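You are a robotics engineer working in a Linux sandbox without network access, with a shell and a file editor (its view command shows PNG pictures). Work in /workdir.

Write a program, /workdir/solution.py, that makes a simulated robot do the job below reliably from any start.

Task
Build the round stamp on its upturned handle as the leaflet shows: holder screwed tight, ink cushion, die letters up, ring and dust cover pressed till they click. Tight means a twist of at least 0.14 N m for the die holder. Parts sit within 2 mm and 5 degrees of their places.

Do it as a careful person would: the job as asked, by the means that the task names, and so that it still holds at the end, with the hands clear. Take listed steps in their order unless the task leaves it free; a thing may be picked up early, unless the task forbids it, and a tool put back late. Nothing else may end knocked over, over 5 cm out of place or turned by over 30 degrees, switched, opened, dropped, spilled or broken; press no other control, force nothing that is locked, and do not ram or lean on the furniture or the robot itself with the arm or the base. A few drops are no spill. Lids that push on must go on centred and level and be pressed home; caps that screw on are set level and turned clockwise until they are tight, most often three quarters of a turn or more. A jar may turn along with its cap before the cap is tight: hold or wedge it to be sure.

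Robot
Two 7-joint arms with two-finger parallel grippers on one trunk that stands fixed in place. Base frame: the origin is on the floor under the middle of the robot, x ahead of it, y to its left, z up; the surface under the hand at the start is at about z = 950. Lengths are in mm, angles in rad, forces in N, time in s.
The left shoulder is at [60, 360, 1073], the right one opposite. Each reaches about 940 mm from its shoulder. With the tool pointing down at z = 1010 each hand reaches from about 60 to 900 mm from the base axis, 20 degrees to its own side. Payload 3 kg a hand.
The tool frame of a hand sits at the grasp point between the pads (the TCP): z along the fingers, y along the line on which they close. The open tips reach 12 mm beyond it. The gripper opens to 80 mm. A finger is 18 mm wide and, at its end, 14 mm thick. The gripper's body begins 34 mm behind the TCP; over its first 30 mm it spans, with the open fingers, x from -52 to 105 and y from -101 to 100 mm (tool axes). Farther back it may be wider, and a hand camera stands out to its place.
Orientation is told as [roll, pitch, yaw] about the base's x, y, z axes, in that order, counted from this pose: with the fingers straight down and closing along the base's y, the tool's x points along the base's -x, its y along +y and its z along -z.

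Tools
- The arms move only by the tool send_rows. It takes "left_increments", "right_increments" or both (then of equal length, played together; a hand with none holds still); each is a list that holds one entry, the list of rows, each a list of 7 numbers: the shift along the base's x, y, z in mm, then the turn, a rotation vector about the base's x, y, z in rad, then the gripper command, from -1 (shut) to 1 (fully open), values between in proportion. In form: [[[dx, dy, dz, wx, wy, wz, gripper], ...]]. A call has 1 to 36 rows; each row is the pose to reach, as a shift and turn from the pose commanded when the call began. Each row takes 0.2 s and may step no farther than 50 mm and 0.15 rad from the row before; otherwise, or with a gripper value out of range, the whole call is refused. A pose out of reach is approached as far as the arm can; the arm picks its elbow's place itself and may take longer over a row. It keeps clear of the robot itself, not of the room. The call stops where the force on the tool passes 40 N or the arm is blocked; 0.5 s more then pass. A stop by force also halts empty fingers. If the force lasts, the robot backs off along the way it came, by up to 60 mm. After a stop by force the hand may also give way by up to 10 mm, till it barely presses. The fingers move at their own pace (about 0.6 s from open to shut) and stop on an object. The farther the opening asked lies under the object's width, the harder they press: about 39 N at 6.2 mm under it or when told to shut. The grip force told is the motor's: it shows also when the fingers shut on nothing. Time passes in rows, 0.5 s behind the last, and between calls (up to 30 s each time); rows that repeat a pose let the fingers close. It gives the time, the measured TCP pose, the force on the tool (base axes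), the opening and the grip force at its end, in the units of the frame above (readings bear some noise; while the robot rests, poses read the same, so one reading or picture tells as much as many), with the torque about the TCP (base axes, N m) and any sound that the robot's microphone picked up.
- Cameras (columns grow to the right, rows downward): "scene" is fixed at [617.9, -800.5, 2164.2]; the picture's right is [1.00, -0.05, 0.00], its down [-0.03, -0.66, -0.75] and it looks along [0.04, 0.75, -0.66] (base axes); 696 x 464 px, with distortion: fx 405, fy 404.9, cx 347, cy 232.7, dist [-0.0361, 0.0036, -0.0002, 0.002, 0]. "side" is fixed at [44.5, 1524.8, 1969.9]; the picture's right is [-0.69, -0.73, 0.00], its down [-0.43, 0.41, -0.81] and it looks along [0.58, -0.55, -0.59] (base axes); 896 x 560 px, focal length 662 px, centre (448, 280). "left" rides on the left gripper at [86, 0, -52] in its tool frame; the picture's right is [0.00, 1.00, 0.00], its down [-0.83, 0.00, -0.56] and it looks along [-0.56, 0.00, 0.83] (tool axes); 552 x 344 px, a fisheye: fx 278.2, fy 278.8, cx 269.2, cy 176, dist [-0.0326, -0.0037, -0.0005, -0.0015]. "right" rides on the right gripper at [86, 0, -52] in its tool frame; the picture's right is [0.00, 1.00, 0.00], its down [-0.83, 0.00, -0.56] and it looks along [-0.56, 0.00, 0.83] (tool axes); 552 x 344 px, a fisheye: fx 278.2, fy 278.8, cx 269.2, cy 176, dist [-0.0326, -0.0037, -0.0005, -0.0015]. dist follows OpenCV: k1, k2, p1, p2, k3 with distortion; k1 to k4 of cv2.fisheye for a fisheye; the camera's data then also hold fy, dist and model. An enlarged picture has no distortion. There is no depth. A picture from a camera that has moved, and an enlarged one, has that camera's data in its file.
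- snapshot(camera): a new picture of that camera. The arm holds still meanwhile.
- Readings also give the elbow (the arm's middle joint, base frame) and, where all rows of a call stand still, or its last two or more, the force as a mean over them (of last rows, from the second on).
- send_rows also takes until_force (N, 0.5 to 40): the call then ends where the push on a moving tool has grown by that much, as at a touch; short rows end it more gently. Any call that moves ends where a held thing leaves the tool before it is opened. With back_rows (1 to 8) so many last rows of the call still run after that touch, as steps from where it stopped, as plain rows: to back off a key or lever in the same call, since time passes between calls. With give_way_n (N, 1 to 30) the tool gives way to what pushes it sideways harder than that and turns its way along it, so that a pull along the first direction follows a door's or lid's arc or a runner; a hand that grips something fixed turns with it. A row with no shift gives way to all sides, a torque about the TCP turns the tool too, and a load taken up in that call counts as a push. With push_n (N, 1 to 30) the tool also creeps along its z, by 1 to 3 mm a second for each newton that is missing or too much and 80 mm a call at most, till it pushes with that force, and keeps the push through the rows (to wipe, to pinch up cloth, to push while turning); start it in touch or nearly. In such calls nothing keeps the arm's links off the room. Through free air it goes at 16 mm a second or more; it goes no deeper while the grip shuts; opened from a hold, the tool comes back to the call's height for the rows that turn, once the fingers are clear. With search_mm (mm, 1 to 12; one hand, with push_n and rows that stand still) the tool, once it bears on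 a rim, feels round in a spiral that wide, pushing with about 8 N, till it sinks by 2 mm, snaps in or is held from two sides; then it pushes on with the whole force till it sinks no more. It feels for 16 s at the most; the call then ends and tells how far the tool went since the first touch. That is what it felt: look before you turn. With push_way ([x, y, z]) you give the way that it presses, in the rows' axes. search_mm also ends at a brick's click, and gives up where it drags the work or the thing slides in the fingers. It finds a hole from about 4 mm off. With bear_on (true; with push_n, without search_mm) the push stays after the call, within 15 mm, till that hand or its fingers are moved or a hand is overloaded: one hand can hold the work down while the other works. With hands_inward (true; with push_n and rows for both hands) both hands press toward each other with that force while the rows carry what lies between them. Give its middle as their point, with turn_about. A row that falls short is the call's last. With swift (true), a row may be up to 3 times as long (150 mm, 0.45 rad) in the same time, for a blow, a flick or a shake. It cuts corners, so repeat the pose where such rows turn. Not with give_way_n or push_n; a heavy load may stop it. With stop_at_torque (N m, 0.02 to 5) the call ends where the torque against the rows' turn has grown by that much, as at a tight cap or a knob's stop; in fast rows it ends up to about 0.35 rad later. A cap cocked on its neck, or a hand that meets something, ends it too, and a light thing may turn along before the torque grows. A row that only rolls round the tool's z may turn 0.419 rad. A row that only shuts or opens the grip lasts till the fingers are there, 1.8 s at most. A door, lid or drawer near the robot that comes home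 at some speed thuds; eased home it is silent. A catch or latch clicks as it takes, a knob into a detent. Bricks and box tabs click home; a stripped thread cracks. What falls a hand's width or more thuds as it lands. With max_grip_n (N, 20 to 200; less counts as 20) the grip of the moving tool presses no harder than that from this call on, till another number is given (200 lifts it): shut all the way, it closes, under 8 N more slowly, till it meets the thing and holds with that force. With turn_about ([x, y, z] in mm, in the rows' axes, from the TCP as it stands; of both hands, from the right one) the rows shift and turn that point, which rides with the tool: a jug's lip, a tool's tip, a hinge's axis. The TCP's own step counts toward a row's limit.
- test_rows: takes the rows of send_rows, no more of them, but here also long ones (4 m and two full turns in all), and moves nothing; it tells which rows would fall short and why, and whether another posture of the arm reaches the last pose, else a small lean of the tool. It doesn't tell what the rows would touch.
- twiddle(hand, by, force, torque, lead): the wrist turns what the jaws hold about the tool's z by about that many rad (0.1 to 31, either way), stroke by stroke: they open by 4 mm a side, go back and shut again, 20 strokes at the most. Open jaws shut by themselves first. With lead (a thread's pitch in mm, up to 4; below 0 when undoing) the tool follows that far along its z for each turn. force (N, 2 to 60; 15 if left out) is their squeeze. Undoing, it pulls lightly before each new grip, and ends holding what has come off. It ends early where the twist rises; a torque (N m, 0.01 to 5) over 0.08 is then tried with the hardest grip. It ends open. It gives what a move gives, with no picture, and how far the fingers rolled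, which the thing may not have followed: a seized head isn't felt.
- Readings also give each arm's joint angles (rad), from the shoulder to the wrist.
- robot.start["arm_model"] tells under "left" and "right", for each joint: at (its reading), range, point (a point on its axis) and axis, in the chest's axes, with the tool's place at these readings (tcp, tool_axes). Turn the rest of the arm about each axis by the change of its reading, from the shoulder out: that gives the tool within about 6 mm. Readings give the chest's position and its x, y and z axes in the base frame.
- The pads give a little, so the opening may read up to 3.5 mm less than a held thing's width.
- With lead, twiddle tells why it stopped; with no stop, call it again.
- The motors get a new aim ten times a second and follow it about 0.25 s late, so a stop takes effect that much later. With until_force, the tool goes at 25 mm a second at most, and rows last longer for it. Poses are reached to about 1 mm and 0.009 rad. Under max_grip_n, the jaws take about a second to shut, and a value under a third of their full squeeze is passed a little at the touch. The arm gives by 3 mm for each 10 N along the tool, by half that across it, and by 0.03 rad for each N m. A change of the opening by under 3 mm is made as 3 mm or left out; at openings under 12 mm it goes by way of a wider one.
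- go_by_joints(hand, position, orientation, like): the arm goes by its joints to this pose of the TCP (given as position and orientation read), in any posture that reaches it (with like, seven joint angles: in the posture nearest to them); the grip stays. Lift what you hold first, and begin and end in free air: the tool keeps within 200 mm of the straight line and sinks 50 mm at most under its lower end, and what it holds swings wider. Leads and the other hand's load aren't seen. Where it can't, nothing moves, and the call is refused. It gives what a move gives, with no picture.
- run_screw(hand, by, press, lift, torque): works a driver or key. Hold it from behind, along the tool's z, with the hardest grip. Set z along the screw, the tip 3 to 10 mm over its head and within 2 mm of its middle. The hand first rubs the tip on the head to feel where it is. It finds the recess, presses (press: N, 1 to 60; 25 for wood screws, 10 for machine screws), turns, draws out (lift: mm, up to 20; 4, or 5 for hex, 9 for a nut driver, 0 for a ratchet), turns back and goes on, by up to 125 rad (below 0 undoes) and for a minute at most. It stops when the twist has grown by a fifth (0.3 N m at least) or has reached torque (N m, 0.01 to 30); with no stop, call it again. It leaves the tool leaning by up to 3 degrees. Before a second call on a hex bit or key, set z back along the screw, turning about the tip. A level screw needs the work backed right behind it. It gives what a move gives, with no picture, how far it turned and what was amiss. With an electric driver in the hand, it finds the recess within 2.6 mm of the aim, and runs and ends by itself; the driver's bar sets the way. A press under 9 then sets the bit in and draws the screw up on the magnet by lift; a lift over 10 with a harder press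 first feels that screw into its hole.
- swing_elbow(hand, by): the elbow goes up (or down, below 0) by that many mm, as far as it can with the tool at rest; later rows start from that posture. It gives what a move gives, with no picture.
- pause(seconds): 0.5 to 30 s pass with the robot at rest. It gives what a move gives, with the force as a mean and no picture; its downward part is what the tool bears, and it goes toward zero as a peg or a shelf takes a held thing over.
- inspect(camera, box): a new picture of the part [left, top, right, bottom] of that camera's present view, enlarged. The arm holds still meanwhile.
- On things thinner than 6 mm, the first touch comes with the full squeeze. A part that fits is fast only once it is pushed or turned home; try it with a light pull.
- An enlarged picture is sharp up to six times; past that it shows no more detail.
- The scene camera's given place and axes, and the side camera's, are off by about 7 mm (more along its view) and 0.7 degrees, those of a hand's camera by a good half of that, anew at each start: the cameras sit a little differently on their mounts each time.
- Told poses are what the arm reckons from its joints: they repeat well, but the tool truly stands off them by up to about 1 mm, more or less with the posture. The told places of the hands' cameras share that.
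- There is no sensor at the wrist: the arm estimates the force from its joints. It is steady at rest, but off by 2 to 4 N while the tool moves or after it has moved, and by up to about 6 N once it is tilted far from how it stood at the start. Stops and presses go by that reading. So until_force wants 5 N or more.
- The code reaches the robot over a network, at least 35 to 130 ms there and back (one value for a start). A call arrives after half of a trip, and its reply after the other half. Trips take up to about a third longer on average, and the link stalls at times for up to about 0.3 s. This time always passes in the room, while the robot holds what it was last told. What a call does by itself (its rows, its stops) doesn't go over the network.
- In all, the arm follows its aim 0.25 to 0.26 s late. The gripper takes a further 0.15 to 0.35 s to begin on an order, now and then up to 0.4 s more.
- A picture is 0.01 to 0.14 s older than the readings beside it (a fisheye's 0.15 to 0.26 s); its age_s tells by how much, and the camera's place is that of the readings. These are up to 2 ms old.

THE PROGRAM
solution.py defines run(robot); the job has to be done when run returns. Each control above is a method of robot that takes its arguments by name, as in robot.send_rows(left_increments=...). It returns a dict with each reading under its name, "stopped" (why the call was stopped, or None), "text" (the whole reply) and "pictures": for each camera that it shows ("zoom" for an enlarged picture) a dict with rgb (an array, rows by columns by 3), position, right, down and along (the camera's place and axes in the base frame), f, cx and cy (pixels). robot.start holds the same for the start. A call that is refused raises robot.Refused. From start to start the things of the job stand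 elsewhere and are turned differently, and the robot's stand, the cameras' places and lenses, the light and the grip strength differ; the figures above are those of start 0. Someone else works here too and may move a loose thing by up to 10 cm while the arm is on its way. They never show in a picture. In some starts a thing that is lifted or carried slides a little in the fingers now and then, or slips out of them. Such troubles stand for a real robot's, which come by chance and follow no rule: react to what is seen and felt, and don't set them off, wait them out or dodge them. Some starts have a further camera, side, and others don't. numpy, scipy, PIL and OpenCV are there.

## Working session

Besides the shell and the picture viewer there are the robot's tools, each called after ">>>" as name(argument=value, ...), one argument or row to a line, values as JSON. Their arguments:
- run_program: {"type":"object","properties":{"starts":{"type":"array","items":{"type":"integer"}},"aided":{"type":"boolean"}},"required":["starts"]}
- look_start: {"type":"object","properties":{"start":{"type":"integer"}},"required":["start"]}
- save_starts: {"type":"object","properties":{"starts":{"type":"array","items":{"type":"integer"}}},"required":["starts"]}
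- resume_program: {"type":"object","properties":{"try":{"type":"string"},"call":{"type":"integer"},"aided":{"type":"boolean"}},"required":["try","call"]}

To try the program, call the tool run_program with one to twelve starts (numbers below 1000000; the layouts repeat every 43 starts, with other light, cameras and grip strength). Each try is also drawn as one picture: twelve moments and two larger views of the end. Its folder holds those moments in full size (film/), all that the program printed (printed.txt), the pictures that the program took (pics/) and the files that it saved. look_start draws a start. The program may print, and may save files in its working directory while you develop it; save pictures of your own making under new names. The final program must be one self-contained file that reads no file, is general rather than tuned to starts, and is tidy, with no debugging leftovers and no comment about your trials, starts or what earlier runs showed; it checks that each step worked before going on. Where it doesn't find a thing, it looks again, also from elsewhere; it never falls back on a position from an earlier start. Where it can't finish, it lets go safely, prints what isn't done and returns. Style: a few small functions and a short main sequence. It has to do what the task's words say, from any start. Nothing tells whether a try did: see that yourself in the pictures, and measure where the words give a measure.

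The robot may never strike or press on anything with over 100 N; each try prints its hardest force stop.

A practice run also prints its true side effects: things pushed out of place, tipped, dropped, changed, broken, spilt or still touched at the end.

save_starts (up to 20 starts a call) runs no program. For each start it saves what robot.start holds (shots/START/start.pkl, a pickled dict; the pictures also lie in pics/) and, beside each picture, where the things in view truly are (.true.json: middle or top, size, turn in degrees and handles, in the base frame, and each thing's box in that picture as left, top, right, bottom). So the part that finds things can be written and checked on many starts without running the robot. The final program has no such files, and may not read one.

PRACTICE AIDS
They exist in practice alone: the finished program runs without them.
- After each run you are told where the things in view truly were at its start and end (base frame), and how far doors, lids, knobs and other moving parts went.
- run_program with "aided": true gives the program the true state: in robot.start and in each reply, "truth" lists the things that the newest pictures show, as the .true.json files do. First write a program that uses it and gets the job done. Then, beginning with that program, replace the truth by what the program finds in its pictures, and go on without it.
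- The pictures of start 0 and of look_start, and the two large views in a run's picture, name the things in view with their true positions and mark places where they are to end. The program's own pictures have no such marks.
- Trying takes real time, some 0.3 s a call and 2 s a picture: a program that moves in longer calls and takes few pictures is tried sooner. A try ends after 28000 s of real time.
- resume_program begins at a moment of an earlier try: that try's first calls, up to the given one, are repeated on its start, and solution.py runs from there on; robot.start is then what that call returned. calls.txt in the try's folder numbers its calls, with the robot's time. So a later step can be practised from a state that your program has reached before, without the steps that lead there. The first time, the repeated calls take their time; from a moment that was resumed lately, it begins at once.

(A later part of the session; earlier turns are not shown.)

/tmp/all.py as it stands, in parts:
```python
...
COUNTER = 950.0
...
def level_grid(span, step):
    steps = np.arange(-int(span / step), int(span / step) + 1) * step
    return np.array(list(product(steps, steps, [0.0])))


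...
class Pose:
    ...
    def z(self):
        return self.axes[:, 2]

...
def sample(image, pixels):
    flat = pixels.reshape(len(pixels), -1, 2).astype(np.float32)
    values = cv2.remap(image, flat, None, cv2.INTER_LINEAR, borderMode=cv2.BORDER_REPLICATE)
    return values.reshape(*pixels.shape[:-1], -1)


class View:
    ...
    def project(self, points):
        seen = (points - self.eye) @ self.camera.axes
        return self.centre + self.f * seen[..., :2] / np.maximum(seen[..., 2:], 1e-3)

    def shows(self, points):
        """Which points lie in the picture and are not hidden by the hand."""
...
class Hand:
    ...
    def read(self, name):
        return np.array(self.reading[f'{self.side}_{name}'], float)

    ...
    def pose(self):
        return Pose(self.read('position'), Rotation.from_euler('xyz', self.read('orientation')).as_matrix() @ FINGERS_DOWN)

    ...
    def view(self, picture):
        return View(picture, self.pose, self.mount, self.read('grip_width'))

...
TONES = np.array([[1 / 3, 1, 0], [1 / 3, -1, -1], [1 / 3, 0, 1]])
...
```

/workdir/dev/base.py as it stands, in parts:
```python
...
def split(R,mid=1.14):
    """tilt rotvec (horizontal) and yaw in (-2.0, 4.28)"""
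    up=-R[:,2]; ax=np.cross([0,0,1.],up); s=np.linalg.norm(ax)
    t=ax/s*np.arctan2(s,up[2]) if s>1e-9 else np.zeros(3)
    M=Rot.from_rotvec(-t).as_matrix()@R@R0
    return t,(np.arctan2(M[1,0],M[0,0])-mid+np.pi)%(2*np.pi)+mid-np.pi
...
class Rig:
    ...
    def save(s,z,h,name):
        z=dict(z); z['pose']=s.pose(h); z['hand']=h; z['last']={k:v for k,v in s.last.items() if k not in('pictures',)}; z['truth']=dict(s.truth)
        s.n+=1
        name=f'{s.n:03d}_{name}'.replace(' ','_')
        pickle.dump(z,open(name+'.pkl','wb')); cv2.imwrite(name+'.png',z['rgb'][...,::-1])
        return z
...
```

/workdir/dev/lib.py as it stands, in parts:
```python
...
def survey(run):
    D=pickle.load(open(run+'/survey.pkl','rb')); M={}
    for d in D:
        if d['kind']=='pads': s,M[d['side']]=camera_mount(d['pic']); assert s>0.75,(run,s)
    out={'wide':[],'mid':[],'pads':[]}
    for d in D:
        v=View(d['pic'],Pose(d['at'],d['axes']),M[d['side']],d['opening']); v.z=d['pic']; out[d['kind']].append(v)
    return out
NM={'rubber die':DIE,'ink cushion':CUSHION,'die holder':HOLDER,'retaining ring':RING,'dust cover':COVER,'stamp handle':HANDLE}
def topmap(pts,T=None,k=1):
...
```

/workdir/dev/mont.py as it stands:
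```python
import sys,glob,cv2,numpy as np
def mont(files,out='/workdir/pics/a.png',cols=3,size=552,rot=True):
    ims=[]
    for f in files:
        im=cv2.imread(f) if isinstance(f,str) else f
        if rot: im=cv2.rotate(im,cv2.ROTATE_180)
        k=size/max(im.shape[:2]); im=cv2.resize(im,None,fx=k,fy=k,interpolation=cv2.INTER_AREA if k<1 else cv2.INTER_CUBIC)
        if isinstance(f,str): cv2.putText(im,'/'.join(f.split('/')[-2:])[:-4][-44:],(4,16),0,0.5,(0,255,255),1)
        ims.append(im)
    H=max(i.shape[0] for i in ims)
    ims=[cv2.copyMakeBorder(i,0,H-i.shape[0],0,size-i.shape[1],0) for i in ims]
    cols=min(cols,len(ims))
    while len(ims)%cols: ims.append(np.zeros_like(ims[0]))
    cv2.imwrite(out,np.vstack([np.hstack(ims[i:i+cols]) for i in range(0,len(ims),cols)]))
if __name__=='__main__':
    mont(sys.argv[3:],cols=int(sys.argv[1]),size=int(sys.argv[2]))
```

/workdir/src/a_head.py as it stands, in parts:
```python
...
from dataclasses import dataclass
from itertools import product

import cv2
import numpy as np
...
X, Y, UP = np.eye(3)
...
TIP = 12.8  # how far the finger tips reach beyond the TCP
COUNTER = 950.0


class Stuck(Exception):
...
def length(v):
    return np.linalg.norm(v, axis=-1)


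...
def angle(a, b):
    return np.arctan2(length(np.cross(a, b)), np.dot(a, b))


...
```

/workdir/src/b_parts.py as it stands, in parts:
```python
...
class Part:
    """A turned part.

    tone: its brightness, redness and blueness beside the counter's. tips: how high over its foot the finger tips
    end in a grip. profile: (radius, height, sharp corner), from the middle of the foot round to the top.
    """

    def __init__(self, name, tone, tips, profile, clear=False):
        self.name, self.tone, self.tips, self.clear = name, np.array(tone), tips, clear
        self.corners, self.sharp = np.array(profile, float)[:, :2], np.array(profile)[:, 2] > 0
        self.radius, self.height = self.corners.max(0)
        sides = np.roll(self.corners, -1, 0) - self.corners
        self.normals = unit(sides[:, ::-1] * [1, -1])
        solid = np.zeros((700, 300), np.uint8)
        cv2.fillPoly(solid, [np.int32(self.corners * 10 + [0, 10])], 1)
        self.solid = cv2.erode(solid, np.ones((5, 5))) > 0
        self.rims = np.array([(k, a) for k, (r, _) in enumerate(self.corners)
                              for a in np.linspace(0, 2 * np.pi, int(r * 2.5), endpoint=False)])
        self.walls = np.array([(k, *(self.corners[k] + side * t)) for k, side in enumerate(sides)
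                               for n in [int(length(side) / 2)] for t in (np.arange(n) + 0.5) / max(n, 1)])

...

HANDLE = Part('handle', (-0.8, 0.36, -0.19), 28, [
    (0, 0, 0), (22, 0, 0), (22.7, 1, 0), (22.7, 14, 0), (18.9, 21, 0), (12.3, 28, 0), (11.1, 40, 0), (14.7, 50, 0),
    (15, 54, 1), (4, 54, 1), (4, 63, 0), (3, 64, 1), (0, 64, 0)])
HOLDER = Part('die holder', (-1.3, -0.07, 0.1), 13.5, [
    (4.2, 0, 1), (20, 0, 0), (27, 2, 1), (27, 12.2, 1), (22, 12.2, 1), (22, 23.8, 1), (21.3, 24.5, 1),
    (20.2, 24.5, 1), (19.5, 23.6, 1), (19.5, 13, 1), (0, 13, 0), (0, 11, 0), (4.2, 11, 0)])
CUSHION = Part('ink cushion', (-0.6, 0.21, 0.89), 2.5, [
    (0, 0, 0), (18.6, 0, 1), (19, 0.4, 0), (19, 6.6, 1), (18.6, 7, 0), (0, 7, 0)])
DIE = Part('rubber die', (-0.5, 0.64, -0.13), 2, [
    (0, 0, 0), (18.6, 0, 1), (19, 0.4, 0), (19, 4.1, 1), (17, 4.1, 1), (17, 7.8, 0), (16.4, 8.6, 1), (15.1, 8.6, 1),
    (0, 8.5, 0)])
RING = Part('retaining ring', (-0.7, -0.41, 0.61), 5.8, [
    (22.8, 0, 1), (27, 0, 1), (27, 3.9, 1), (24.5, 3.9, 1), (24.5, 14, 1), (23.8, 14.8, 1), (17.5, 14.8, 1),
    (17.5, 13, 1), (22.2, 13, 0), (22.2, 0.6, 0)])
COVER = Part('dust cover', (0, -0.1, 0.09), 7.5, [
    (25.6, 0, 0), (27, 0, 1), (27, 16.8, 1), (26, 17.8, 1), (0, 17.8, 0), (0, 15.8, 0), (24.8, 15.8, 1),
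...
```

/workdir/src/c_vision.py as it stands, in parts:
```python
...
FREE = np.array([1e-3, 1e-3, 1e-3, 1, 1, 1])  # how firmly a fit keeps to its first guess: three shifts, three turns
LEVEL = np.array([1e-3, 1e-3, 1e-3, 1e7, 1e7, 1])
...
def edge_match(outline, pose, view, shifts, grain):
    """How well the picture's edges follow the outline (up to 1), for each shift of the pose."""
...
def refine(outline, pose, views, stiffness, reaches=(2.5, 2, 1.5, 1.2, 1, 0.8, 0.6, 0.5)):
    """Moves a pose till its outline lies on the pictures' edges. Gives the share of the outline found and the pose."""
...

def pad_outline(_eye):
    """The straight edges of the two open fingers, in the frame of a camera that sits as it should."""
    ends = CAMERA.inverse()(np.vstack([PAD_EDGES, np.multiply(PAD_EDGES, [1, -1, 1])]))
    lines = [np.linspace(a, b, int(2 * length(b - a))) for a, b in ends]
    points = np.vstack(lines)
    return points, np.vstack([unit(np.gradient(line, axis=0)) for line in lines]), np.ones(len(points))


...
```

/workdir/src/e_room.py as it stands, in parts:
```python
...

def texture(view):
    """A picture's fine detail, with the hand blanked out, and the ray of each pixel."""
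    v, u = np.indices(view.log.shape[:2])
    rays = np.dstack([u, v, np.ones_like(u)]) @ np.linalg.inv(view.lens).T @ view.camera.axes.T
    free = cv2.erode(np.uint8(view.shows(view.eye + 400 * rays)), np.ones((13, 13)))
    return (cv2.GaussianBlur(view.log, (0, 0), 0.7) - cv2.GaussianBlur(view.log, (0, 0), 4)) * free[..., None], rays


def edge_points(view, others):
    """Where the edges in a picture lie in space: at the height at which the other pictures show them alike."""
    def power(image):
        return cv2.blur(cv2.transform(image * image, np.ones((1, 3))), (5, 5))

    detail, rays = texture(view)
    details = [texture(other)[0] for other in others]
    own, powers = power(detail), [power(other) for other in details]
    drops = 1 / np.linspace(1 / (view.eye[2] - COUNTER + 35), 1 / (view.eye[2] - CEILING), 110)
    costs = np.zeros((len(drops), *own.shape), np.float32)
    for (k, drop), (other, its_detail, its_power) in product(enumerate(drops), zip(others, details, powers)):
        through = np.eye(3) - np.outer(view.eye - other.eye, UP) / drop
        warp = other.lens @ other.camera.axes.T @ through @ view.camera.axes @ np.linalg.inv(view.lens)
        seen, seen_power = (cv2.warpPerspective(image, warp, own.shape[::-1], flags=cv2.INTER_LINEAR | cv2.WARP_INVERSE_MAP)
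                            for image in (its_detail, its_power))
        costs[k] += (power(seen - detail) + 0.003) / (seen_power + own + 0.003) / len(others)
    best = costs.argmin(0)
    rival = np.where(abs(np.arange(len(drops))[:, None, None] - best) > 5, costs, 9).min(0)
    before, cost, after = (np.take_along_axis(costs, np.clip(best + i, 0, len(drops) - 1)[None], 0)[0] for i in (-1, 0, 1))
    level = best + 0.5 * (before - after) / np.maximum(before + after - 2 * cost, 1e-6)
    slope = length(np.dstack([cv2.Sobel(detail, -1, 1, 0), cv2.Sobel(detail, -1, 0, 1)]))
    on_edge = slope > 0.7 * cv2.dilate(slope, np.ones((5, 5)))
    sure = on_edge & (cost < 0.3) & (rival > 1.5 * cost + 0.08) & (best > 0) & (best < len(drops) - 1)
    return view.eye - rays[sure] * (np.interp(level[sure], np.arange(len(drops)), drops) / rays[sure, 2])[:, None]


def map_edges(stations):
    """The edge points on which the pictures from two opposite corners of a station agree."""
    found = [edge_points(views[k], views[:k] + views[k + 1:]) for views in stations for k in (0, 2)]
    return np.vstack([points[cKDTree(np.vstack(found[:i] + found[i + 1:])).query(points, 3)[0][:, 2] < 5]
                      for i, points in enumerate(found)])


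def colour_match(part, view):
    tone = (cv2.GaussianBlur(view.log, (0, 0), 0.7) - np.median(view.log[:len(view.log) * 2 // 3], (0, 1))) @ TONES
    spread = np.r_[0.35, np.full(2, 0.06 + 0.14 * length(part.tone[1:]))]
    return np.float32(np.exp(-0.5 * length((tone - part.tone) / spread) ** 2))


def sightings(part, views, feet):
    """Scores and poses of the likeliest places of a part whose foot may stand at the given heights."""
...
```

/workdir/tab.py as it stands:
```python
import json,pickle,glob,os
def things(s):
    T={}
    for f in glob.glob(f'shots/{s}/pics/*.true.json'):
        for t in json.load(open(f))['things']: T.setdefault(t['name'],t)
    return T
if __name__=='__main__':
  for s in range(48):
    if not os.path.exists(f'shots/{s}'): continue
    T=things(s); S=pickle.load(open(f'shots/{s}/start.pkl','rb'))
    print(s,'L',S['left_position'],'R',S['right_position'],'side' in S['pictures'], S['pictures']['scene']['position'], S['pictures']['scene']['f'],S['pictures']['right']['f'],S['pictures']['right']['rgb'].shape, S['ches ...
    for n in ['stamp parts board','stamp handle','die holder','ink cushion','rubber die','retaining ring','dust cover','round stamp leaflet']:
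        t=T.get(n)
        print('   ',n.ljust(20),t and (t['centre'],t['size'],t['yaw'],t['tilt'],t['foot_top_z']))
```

View /workdir/pics/a.png

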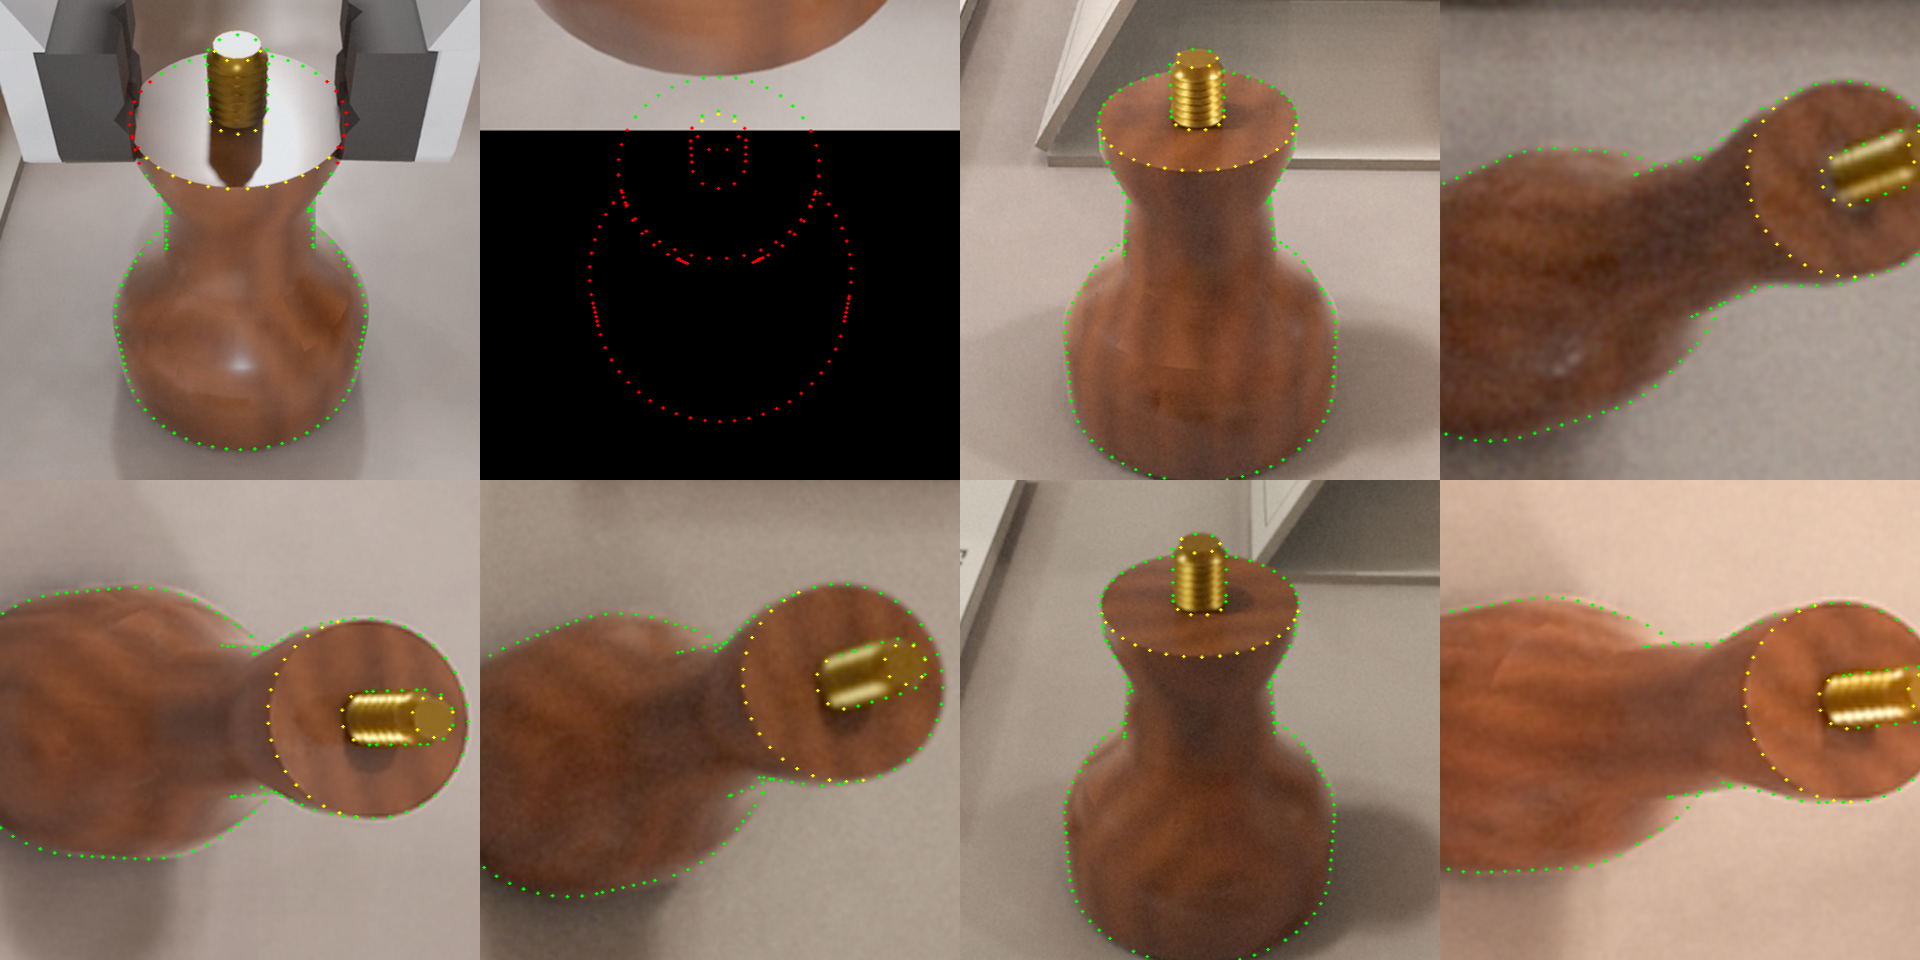

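```bash
cd /workdir && python3 - <<'EOF'
import re
p='src/b_parts.py'; s=open(p).read()
s=s.replace('''    tone: its brightness, redness and blueness beside the counter's. tips: how high over its foot the finger tips
    end in a grip. profile: (radius, height, sharp corner), from the middle of the foot round to the top.
    """

    def __init__(self, name, tone, tips, profile, clear=False):
        self.name, self.tone, self.tips, self.clear = name, np.array(tone), tips, clear
''','''    tone: its brightness, redness and blueness beside the counter's. seat: how high its foot sits in the stamp.
    width, tips: how wide it is in a grip, and how high over its foot the finger tips then end.
    profile: (radius, height, sharp corner), from the middle of the foot round to the top.
    """

    def __init__(self, name, tone, seat, width, tips, profile, clear=False):
        self.name, self.tone, self.seat, self.width, self.tips, self.clear = name, tone, seat, width, tips, clear
''')
s=s.replace("Part('handle', (-0.8, 0.36, -0.19), 28, [","Part('handle', (-0.8, 0.36, -0.19), 0, 30, 42, [")
s=s.replace("(-1.3, -0.07, 0.1), 13.5, [","(-1.3, -0.07, 0.1), 54, 44, 13.5, [")
s=s.replace("(-0.6, 0.21, 0.89), 2.5, [","(-0.6, 0.21, 0.89), 67, 38, 2.5, [")
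s=s.replace("(-0.5, 0.64, -0.13), 2, [","(-0.5, 0.64, -0.13), 74, 38, 2, [")
s=s.replace("(-0.7, -0.41, 0.61), 5.8, [","(-0.7, -0.41, 0.61), 66.2, 49, 5.8, [")
s=s.replace("(0, -0.1, 0.09), 7.5, [","(0, -0.1, 0.09), 70, 54, 7.5, [")
s=s.replace("        self.radius, self.height = self.corners.max(0)\n","        self.radius, self.height = self.corners.max(0)\n        self.middle = UP * self.height / 2\n")
open(p,'w').write(s)
p='src/c_vision.py'; s=open(p).read()
s=s.replace('''def pad_outline(''','''def fit(outline, guesses, shifts, view, stiffness):
    """Tries each guess at each shift and refines the best. Gives the share of the outline found and the pose."""
    matches = np.array([edge_match(outline, guess, view, shifts, 1) for guess in guesses])
    starts = [guesses[k] + shifts[matches[k].argmax()] for k in np.argsort(-matches.max(1))[:3]]
    return max((refine(outline, start, [view], stiffness) for start in starts), key=first)


def pad_outline(''')
open(p,'w').write(s)
p='src/a_head.py'; s=open(p).read()
s=s.replace("from itertools import product\n","from itertools import product\nfrom operator import itemgetter\n")
s=s.replace("COUNTER = 950.0\n","COUNTER = 950.0\nfirst = itemgetter(0)\n")
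open(p,'w').write(s)
p='src/e_room.py'; s=open(p).read()
s=s.replace("length(part.tone[1:])","np.hypot(*part.tone[1:])")
open(p,'w').write(s)
EOF
cat > dev/t6.py <<'EOF'
from lib import *
for run in sorted(glob.glob('runs/024_start*')):
    S=survey(run); T=things(int(run.split('start')[1])); st=[S['wide'][i:i+4] for i in range(0,16,4)]; t=time.time()
    for n,part in NM.items():
        c=np.array(T[n]['centre'])
        R=sorted((r for vs in st for r in sightings(part,vs,(950,960,970))),key=lambda r:-r[0])
        p=R[0][1]; a=refine(part.outline,p,S['wide'],LEVEL,(6,5,4,3,2.5,2)); b=refine(part.outline,p,S['wide'],FREE,(6,5,4,3,2.5,2,2,2))
        print(run[5:],n.ljust(15),round(R[0][0],2),p(part.middle)-c,round(a[0],2),a[1](part.middle)-c,round(b[0],2),b[1](part.middle)-c,T[n]['tilt'],np.degrees(angle(b[1].z,UP)).round())
    print(time.time()-t)
EOF
python3 dev/t6.py
```

```text
024_start16 rubber die      0.89 [1.9  0.81 0.3 ] 0.72 [3.26 0.21 4.93] 0.73 [3.27 0.32 4.99] 0 4.0
024_start16 ink cushion     0.95 [ 5.15 -1.84  0.5 ] 0.82 [ 3.88 -0.07  2.78] 0.82 [ 3.89 -0.06  2.8 ] 0 4.0
024_start16 die holder      0.78 [ 2.65 -1.34 11.25] 0.6 [ 3.94 -1.33  2.21] 0.61 [ 3.86 -1.36  2.31] 0 5.0
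024_start16 retaining ring  0.81 [ 4.65 -1.84  1.4 ] 0.71 [ 3.53 -0.13  3.86] 0.72 [ 3.59 -0.23  3.84] 0 2.0
024_start16 dust cover      0.54 [ 4.55 -0.12  2.9 ] 0.47 [2.97 0.94 4.04] 0.54 [2.84 0.66 4.36] 17 13.0
024_start16 stamp handle    0.68 [2.65 0.16 0.  ] 0.68 [ 2.15 -1.    3.09] 0.68 [ 2.14 -1.01  3.03] 0 0.0
8.833699464797974
024_start2 rubber die      0.87 [ 0.73 -0.33  0.3 ] 0.74 [ 2.16 -1.19 -0.99] 0.74 [ 2.14 -1.18 -0.98] 0 0.0
024_start2 ink cushion     0.95 [ 3.73 -0.83 -9.5 ] 0.83 [ 1.95 -1.05 -3.43] 0.83 [ 1.92 -1.02 -3.56] 0 3.0
024_start2 die holder      0.81 [4.31 2.58 1.25] 0.59 [ 3.14 -0.51 -4.16] 0.59 [ 3.04 -0.63 -4.18] 0 3.0
024_start2 retaining ring  0.82 [ 5.73  2.67 -8.6 ] 0.5 [ 2.93  1.27 -8.18] 0.51 [ 2.8   1.2  -7.88] 20 12.0
024_start2 dust cover      0.68 [ 5.73 -0.83 -9.1 ] 0.61 [ 2.13 -0.29 -1.59] 0.62 [ 2.29 -0.3  -1.61] 0 4.0
024_start2 stamp handle    0.76 [ 3.15 -0.22  0.  ] 0.68 [ 1.2  -0.11 -4.72] 0.68 [ 1.17 -0.09 -4.62] 0 1.0
8.790894985198975
024_start21 rubber die      0.86 [ 2.63 -1.25  0.3 ] 0.77 [ 2.11 -1.14 -0.01] 0.77 [ 2.07 -1.2  -0.08] 0 1.0
024_start21 ink cushion     0.94 [ 4.88 -1.61 -9.5 ] 0.88 [ 1.98 -0.87 -1.53] 0.86 [ 2.09 -0.91 -3.1 ] 0 8.0
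024_start21 die holder      0.8 [ 1.88 -1.11  4.25] 0.61 [ 2.36 -0.05 -1.81] 0.69 [ 2.14  0.12 -2.63] 14 11.0
024_start21 retaining ring  0.85 [ 5.38  1.89 -5.6 ] 0.63 [ 2.    0.66 -2.43] 0.73 [ 1.8   0.73 -1.49] 13 11.0
024_start21 dust cover      0.77 [ 7.88 -2.61 -9.1 ] 0.68 [ 2.15 -0.36 -1.75] 0.68 [ 2.22 -0.43 -1.77] 0 1.0
024_start21 stamp handle    0.68 [1.71 1.23 0.  ] 0.79 [ 1.77  0.62 -1.38] 0.79 [ 1.77  0.59 -1.41] 0 0.0
9.228381633758545
024_start27 rubber die      0.87 [-2.   -2.21  0.3 ] 0.73 [ 0.18  0.14 -3.56] 0.7 [-0.34 -0.64 -2.63] 0 10.0
024_start27 ink cushion     0.95 [ 1.    0.29 -9.5 ] 0.86 [ 0.22  0.4  -5.36] 0.86 [ 0.22  0.4  -5.35] 0 1.0
024_start27 die holder      0.78 [-1.21  5.45  3.25] 0.51 [-0.68  1.82 -0.27] 0.67 [ 0.34  1.23 -5.46] 15 18.0
024_start27 retaining ring  0.81 [ 2.29 -0.05 -6.6 ] 0.57 [ 0.96  0.87 -7.  ] 0.71 [ 1.11  0.76 -5.87] 14 14.0
024_start27 dust cover      0.62 [ 0.29 -3.05 -9.1 ] 0.57 [ 0.1  -0.13 -5.39] 0.58 [ 0.09 -0.27 -4.83] 0 4.0
024_start27 stamp handle    0.76 [-5.2  -5.09  0.  ] 0.75 [ 0.37  2.07 -5.68] 0.69 [-0.08  1.08 -5.16] 0 4.0
8.197298526763916
024_start30 rubber die      0.88 [-1.76 -0.47  0.3 ] 0.65 [ 1.74 -0.63 -0.49] 0.65 [ 1.57 -0.68  0.29] 0 8.0
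024_start30 ink cushion     0.95 [ 1.24  0.53 -9.5 ] 0.69 [ 1.7  -0.93 -2.31] 0.69 [ 1.76 -0.92 -2.51] 0 7.0
024_start30 die holder      0.77 [ 4.24 -1.47 -5.75] 0.55 [ 2.26 -0.52 -1.37] 0.55 [ 2.26 -0.44 -1.3 ] 14 1.0
024_start30 retaining ring  0.85 [3.17 1.56 3.4 ] 0.58 [ 2.24  0.54 -0.29] 0.59 [ 2.33  0.34 -0.67] 16 4.0
024_start30 dust cover      0.7 [ 3.15 -6.28 -9.1 ] 0.52 [ 2.11 -0.65 -1.3 ] 0.53 [ 2.2  -0.52 -1.07] 0 5.0
024_start30 stamp handle    0.74 [2.65 0.72 0.  ] 0.63 [ 0.76  0.61 -3.12] 0.63 [ 0.71  0.71 -3.05] 0 1.0
7.532560586929321
024_start34 rubber die      0.87 [ 2.06 -2.35  0.3 ] 0.77 [ 1.74 -0.46  1.36] 0.77 [ 1.68 -0.43  1.34] 0 2.0
024_start34 ink cushion     0.95 [2.19 0.66 0.5 ] 0.9 [ 2.13 -0.6  -1.14] 0.9 [ 2.14 -0.58 -1.27] 0 2.0
024_start34 die holder      0.81 [3.69 1.16 1.25] 0.64 [ 2.43 -0.66 -1.65] 0.65 [ 2.39 -0.65 -1.58] 0 4.0
024_start34 retaining ring  0.71 [-0.44 -1.85  1.4 ] 0.75 [ 1.33 -0.1  -0.06] 0.75 [ 1.37 -0.09 -0.08] 0 1.0
024_start34 dust cover      0.53 [ 2.06 -0.85 -7.1 ] 0.46 [ 1.87 -0.14 -3.41] 0.48 [ 2.42 -0.2  -4.67] 16 13.0
024_start34 stamp handle    0.74 [ 3.19 -0.34  0.  ] 0.75 [ 1.85  0.36 -2.37] 0.76 [ 1.76  0.37 -2.37] 0 1.0
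8.618690967559814
024_start40 rubber die      0.86 [0.45 2.74 0.3 ] 0.76 [0.99 2.6  0.59] 0.76 [0.94 2.67 0.66] 0 1.0
024_start40 ink cushion     0.95 [0.95 2.24 0.5 ] 0.91 [ 1.08  2.26 -1.02] 0.91 [ 1.08  2.26 -1.04] 0 1.0
024_start40 die holder      0.74 [-0.55  2.24  4.25] 0.54 [0.42 1.95 2.5 ] 0.69 [ 1.37  1.45 -1.67] 15 15.0
024_start40 retaining ring  0.84 [1.53 2.14 1.4 ] 0.78 [1.78 2.49 0.94] 0.78 [1.77 2.5  0.95] 0 1.0
024_start40 dust cover      0.65 [ 2.03  0.64 -4.1 ] 0.52 [0.68 2.86 1.66] 0.59 [1.07 2.65 1.66] 10 10.0
024_start40 stamp handle    0.78 [1.94 1.61 0.  ] 0.77 [1.61 1.62 1.7 ] 0.78 [1.63 1.66 1.73] 0 1.0
9.121955394744873
024_start9 rubber die      0.89 [ 1.2  -1.29  0.3 ] 0.73 [ 1.58  0.22 -1.36] 0.73 [ 1.51  0.23 -1.32] 0 2.0
024_start9 ink cushion     0.95 [-0.56 -1.19  0.5 ] 0.84 [ 1.69  0.17 -3.8 ] 0.84 [ 1.68  0.15 -3.94] 0 3.0
024_start9 die holder      0.83 [-0.18  4.8   1.25] 0.6 [ 1.66  0.23 -2.87] 0.6 [ 1.65  0.26 -3.11] 0 3.0
024_start9 retaining ring  0.83 [ 3.82 -1.2  -7.6 ] 0.54 [ 1.61  0.28 -3.98] 0.61 [ 1.81  0.26 -3.68] 16 12.0
024_start9 dust cover      0.65 [-0.06 -0.19  0.9 ] 0.59 [ 1.41 -0.09 -2.55] 0.59 [ 1.54 -0.2  -2.58] 0 3.0
024_start9 stamp handle    0.8 [-3.06 -2.19  0.  ] 0.67 [ 0.92  1.09 -4.25] 0.69 [ 0.89  1.05 -4.18] 0 1.0
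9.209236860275269
```

```bash
cd /workdir && cat > dev/t10.py <<'EOF'
from lib import *
ims=[]
grid=level_grid(400,4)+[550,0,950]; n=201
for run in sorted(glob.glob('runs/024_start*')):
    S=survey(run); W=S['wide']
    t=[];o=[]
    for v in W:
        lg=cv2.GaussianBlur(v.log,(0,0),1); tone=(lg-np.median(v.log[:len(v.log)*2//3],(0,1)))@TONES
        px=v.project(grid).reshape(n,n,2); sh=v.shows(grid).reshape(n,n)
        t.append(np.where(sh[...,None],sample(np.float32(tone),px),np.nan)); o.append(np.where(sh[...,None],sample(np.float32(v.z['rgb']),px),np.nan))
    import warnings; warnings.simplefilter('ignore')
    o=np.nan_to_num(np.nanmedian(o,0)).astype(np.uint8)[::-1,::-1,::-1]; t=np.nan_to_num(np.nanmedian(t,0),nan=9)[::-1,::-1]
    d=length(t/[0.3,0.05,0.05]); e=np.uint8(np.clip(d*128,0,255))
    ims+=[o,np.dstack([e]*3)]
mont(ims,cols=4,size=480,rot=False)
EOF
python3 dev/t10.py
```

```text
(no output)
```

View /workdir/pics/a.png

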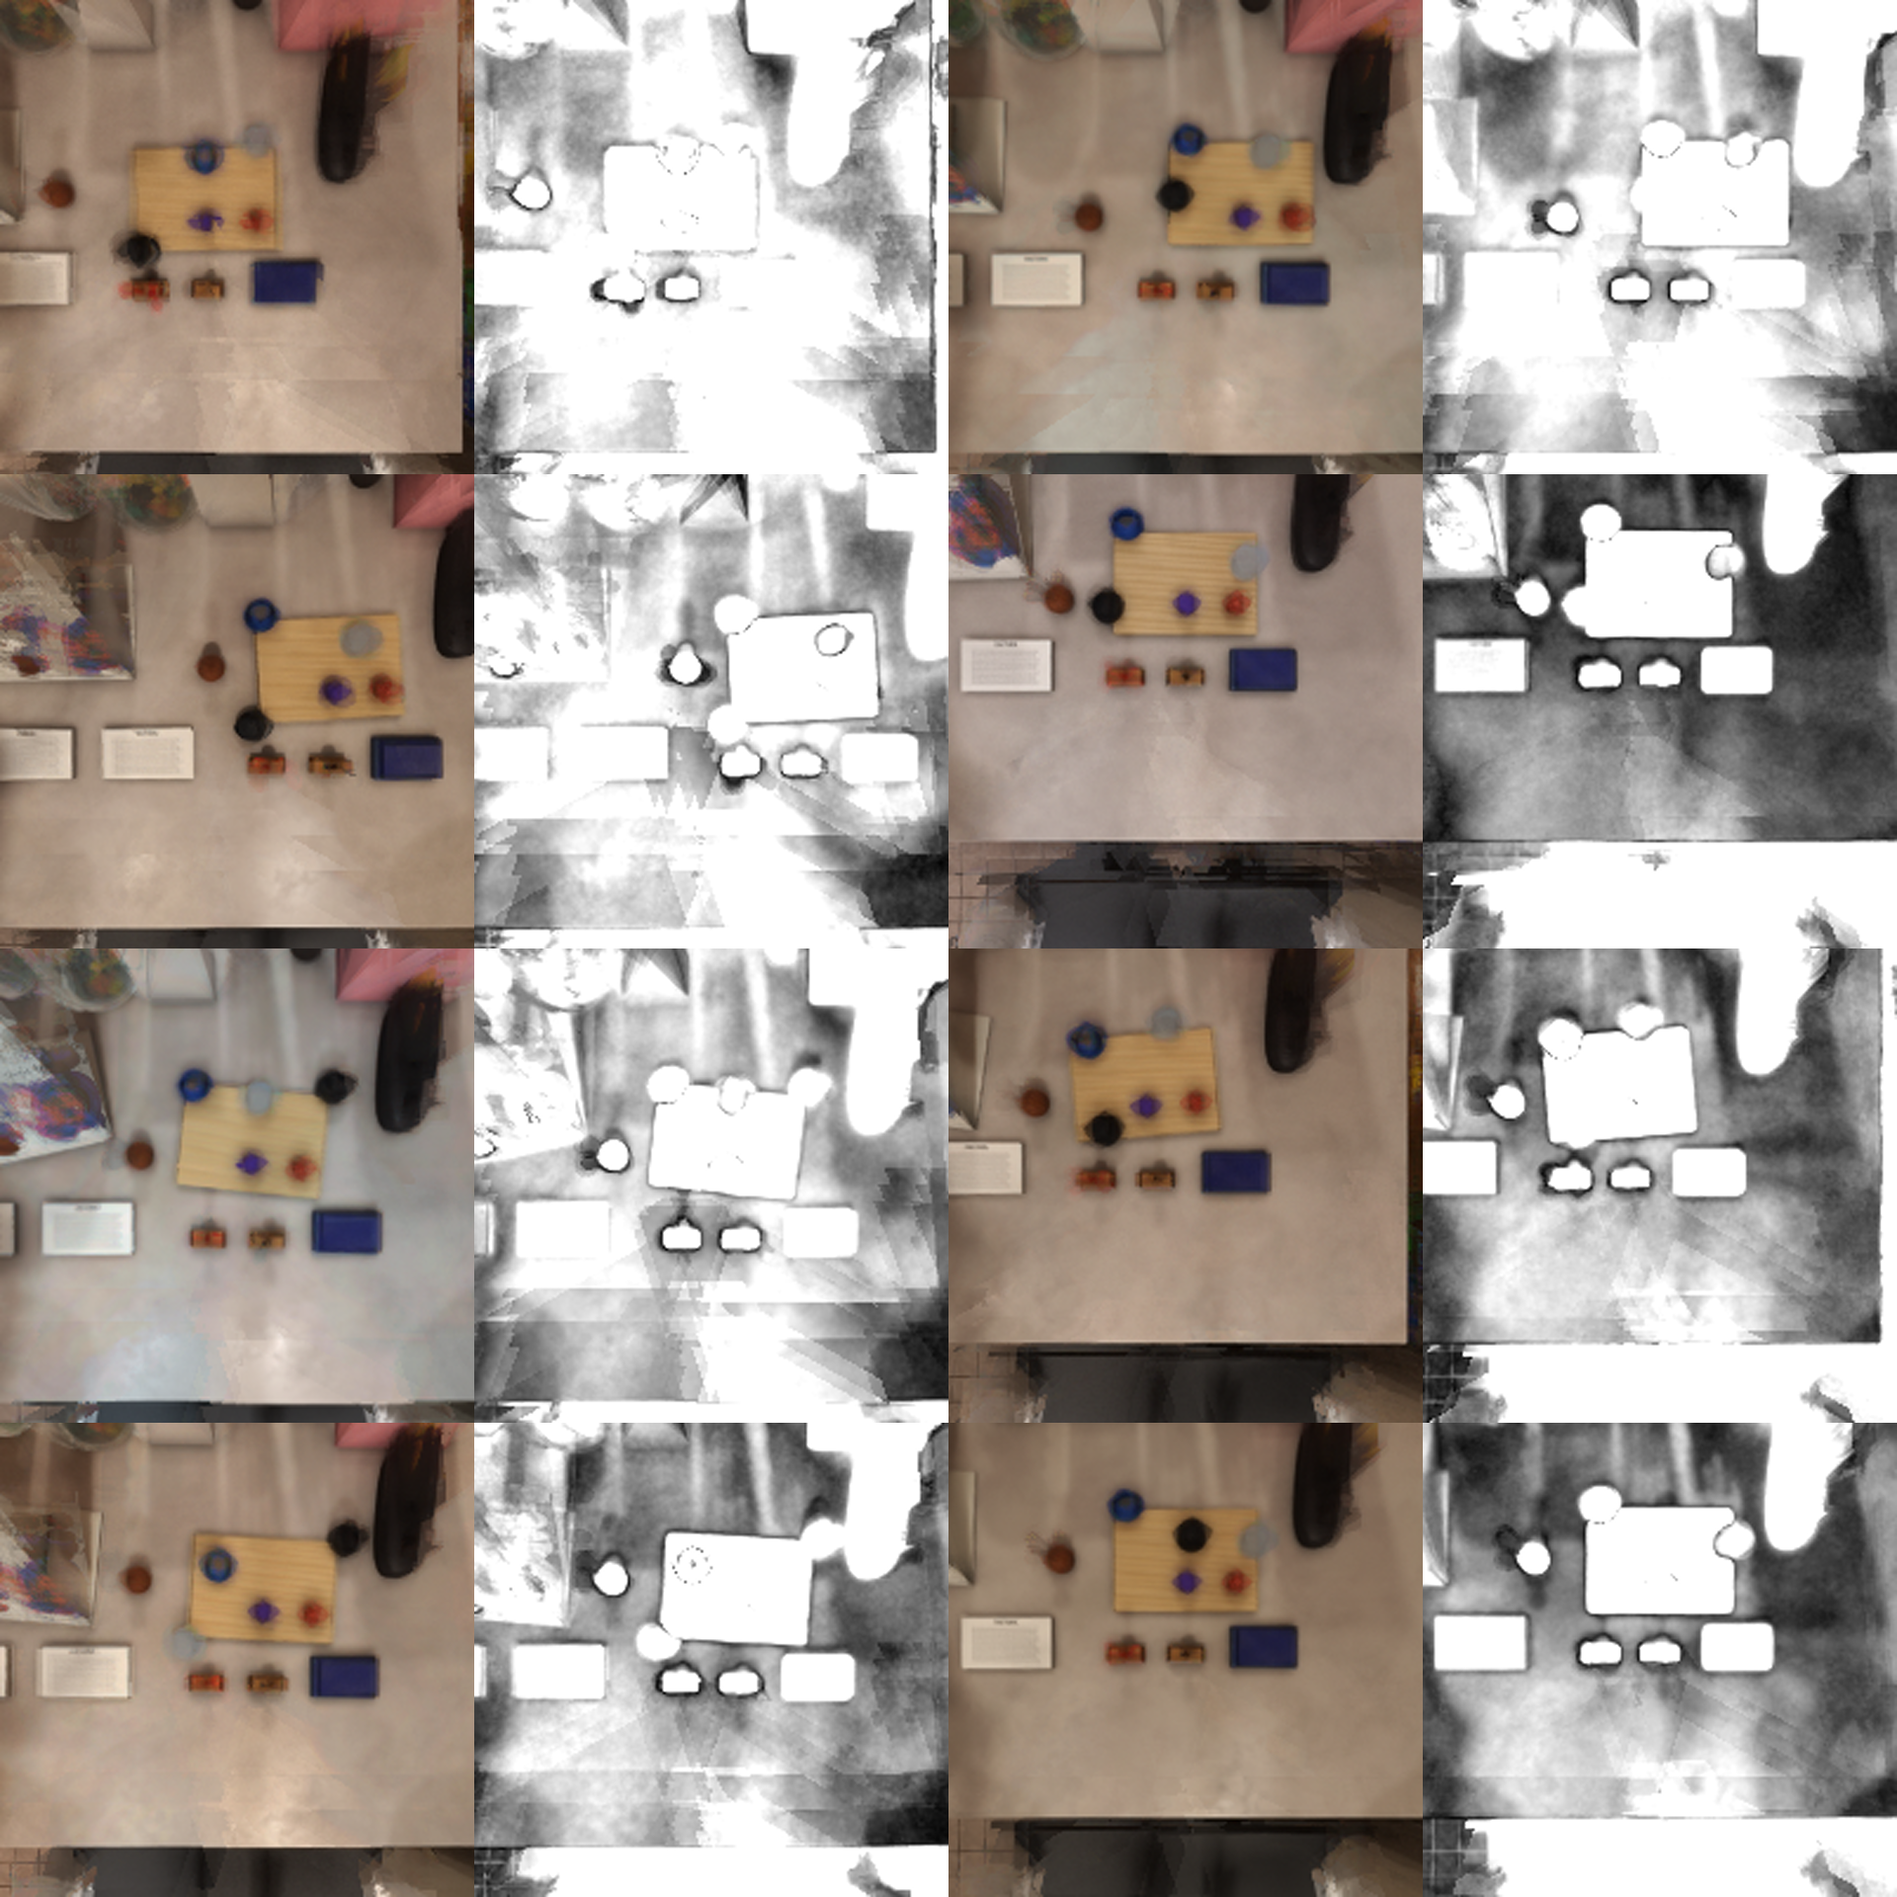

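```bash
cd /workdir && python3 - <<'EOF'
p='src/e_room.py'; s=open(p).read()
s=s.replace('''    slope = length(np.dstack([cv2.Sobel(detail, -1, 1, 0), cv2.Sobel(detail, -1, 0, 1)]))
    on_edge = slope > 0.7 * cv2.dilate(slope, np.ones((5, 5)))
''','''    on_edge = slopes(view) > 0.7 * cv2.dilate(slopes(view), np.ones((9, 9)))
''')
s=s.replace('''def texture(view):''','''def slopes(view):
    smooth = cv2.GaussianBlur(view.log, (0, 0), 0.8)
    return length(np.dstack([cv2.Sobel(smooth, -1, 1, 0), cv2.Sobel(smooth, -1, 0, 1)])) / 8


def texture(view):''')
s=s.replace(".query(points, 3)[0][:, 2] < 5]",".query(points, 6)[0][:, -1] < 5]")
s=s.rstrip('\n')+'''


def bare_counter(views):
    """Places on the counter, and how far round each of them it is bare."""
    grid = (level_grid(400, 4) + [550, 0, COUNTER]).reshape(201, 201, 3)
    shown = np.array([view.shows(grid) for view in views])
    smooth = np.array([sample(slopes(view), view.project(grid))[..., 0] < 0.03 for view in views])
    patches, _ = ndimage.label(ndimage.binary_erosion((shown & smooth).sum(0) > 0.6 * shown.sum(0)))
    counter = patches == np.bincount(patches[patches > 0]).argmax()
    return grid.reshape(-1, 3), 4 * ndimage.distance_transform_edt(counter).ravel()


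'''
open(p,'w').write(s)
EOF
cat > dev/t10.py <<'EOF'
from lib import *
ims=[]
for run in sorted(glob.glob('runs/024_start*')):
    S=survey(run); W=S['wide']; T=things(int(run.split('start')[1])); st=[S['wide'][i:i+4] for i in range(0,16,4)]
    g,d=bare_counter(W); k=np.argmax(np.minimum(d,100)-0.1*length(g-[350,-50,950])); print(run,g[k],d[k])
    ims.append(cv2.applyColorMap(np.uint8(np.clip(d*2,0,255)).reshape(201,201)[::-1,::-1],cv2.COLORMAP_JET))
    P=map_edges(st); np.save(run+'/cloud.npy',P); ims.append(topmap(P,T)[50:850,100:1100])
mont(ims,cols=4,size=480,rot=False)
EOF
python3 dev/t10.py
```

```text
runs/024_start16 [ 338. -200.  950.] 101.19288512538814
runs/024_start2 [318.  52. 950.] 100.31948963187563
runs/024_start21 [ 314. -224.  950.] 100.31948963187563
runs/024_start27 [438. -52. 950.] 100.0
runs/024_start30 [322.  56. 950.] 100.0
runs/024_start34 [414.  -4. 950.] 100.0
runs/024_start40 [370.  16. 950.] 100.0
runs/024_start9 [410.  -4. 950.] 100.0
```

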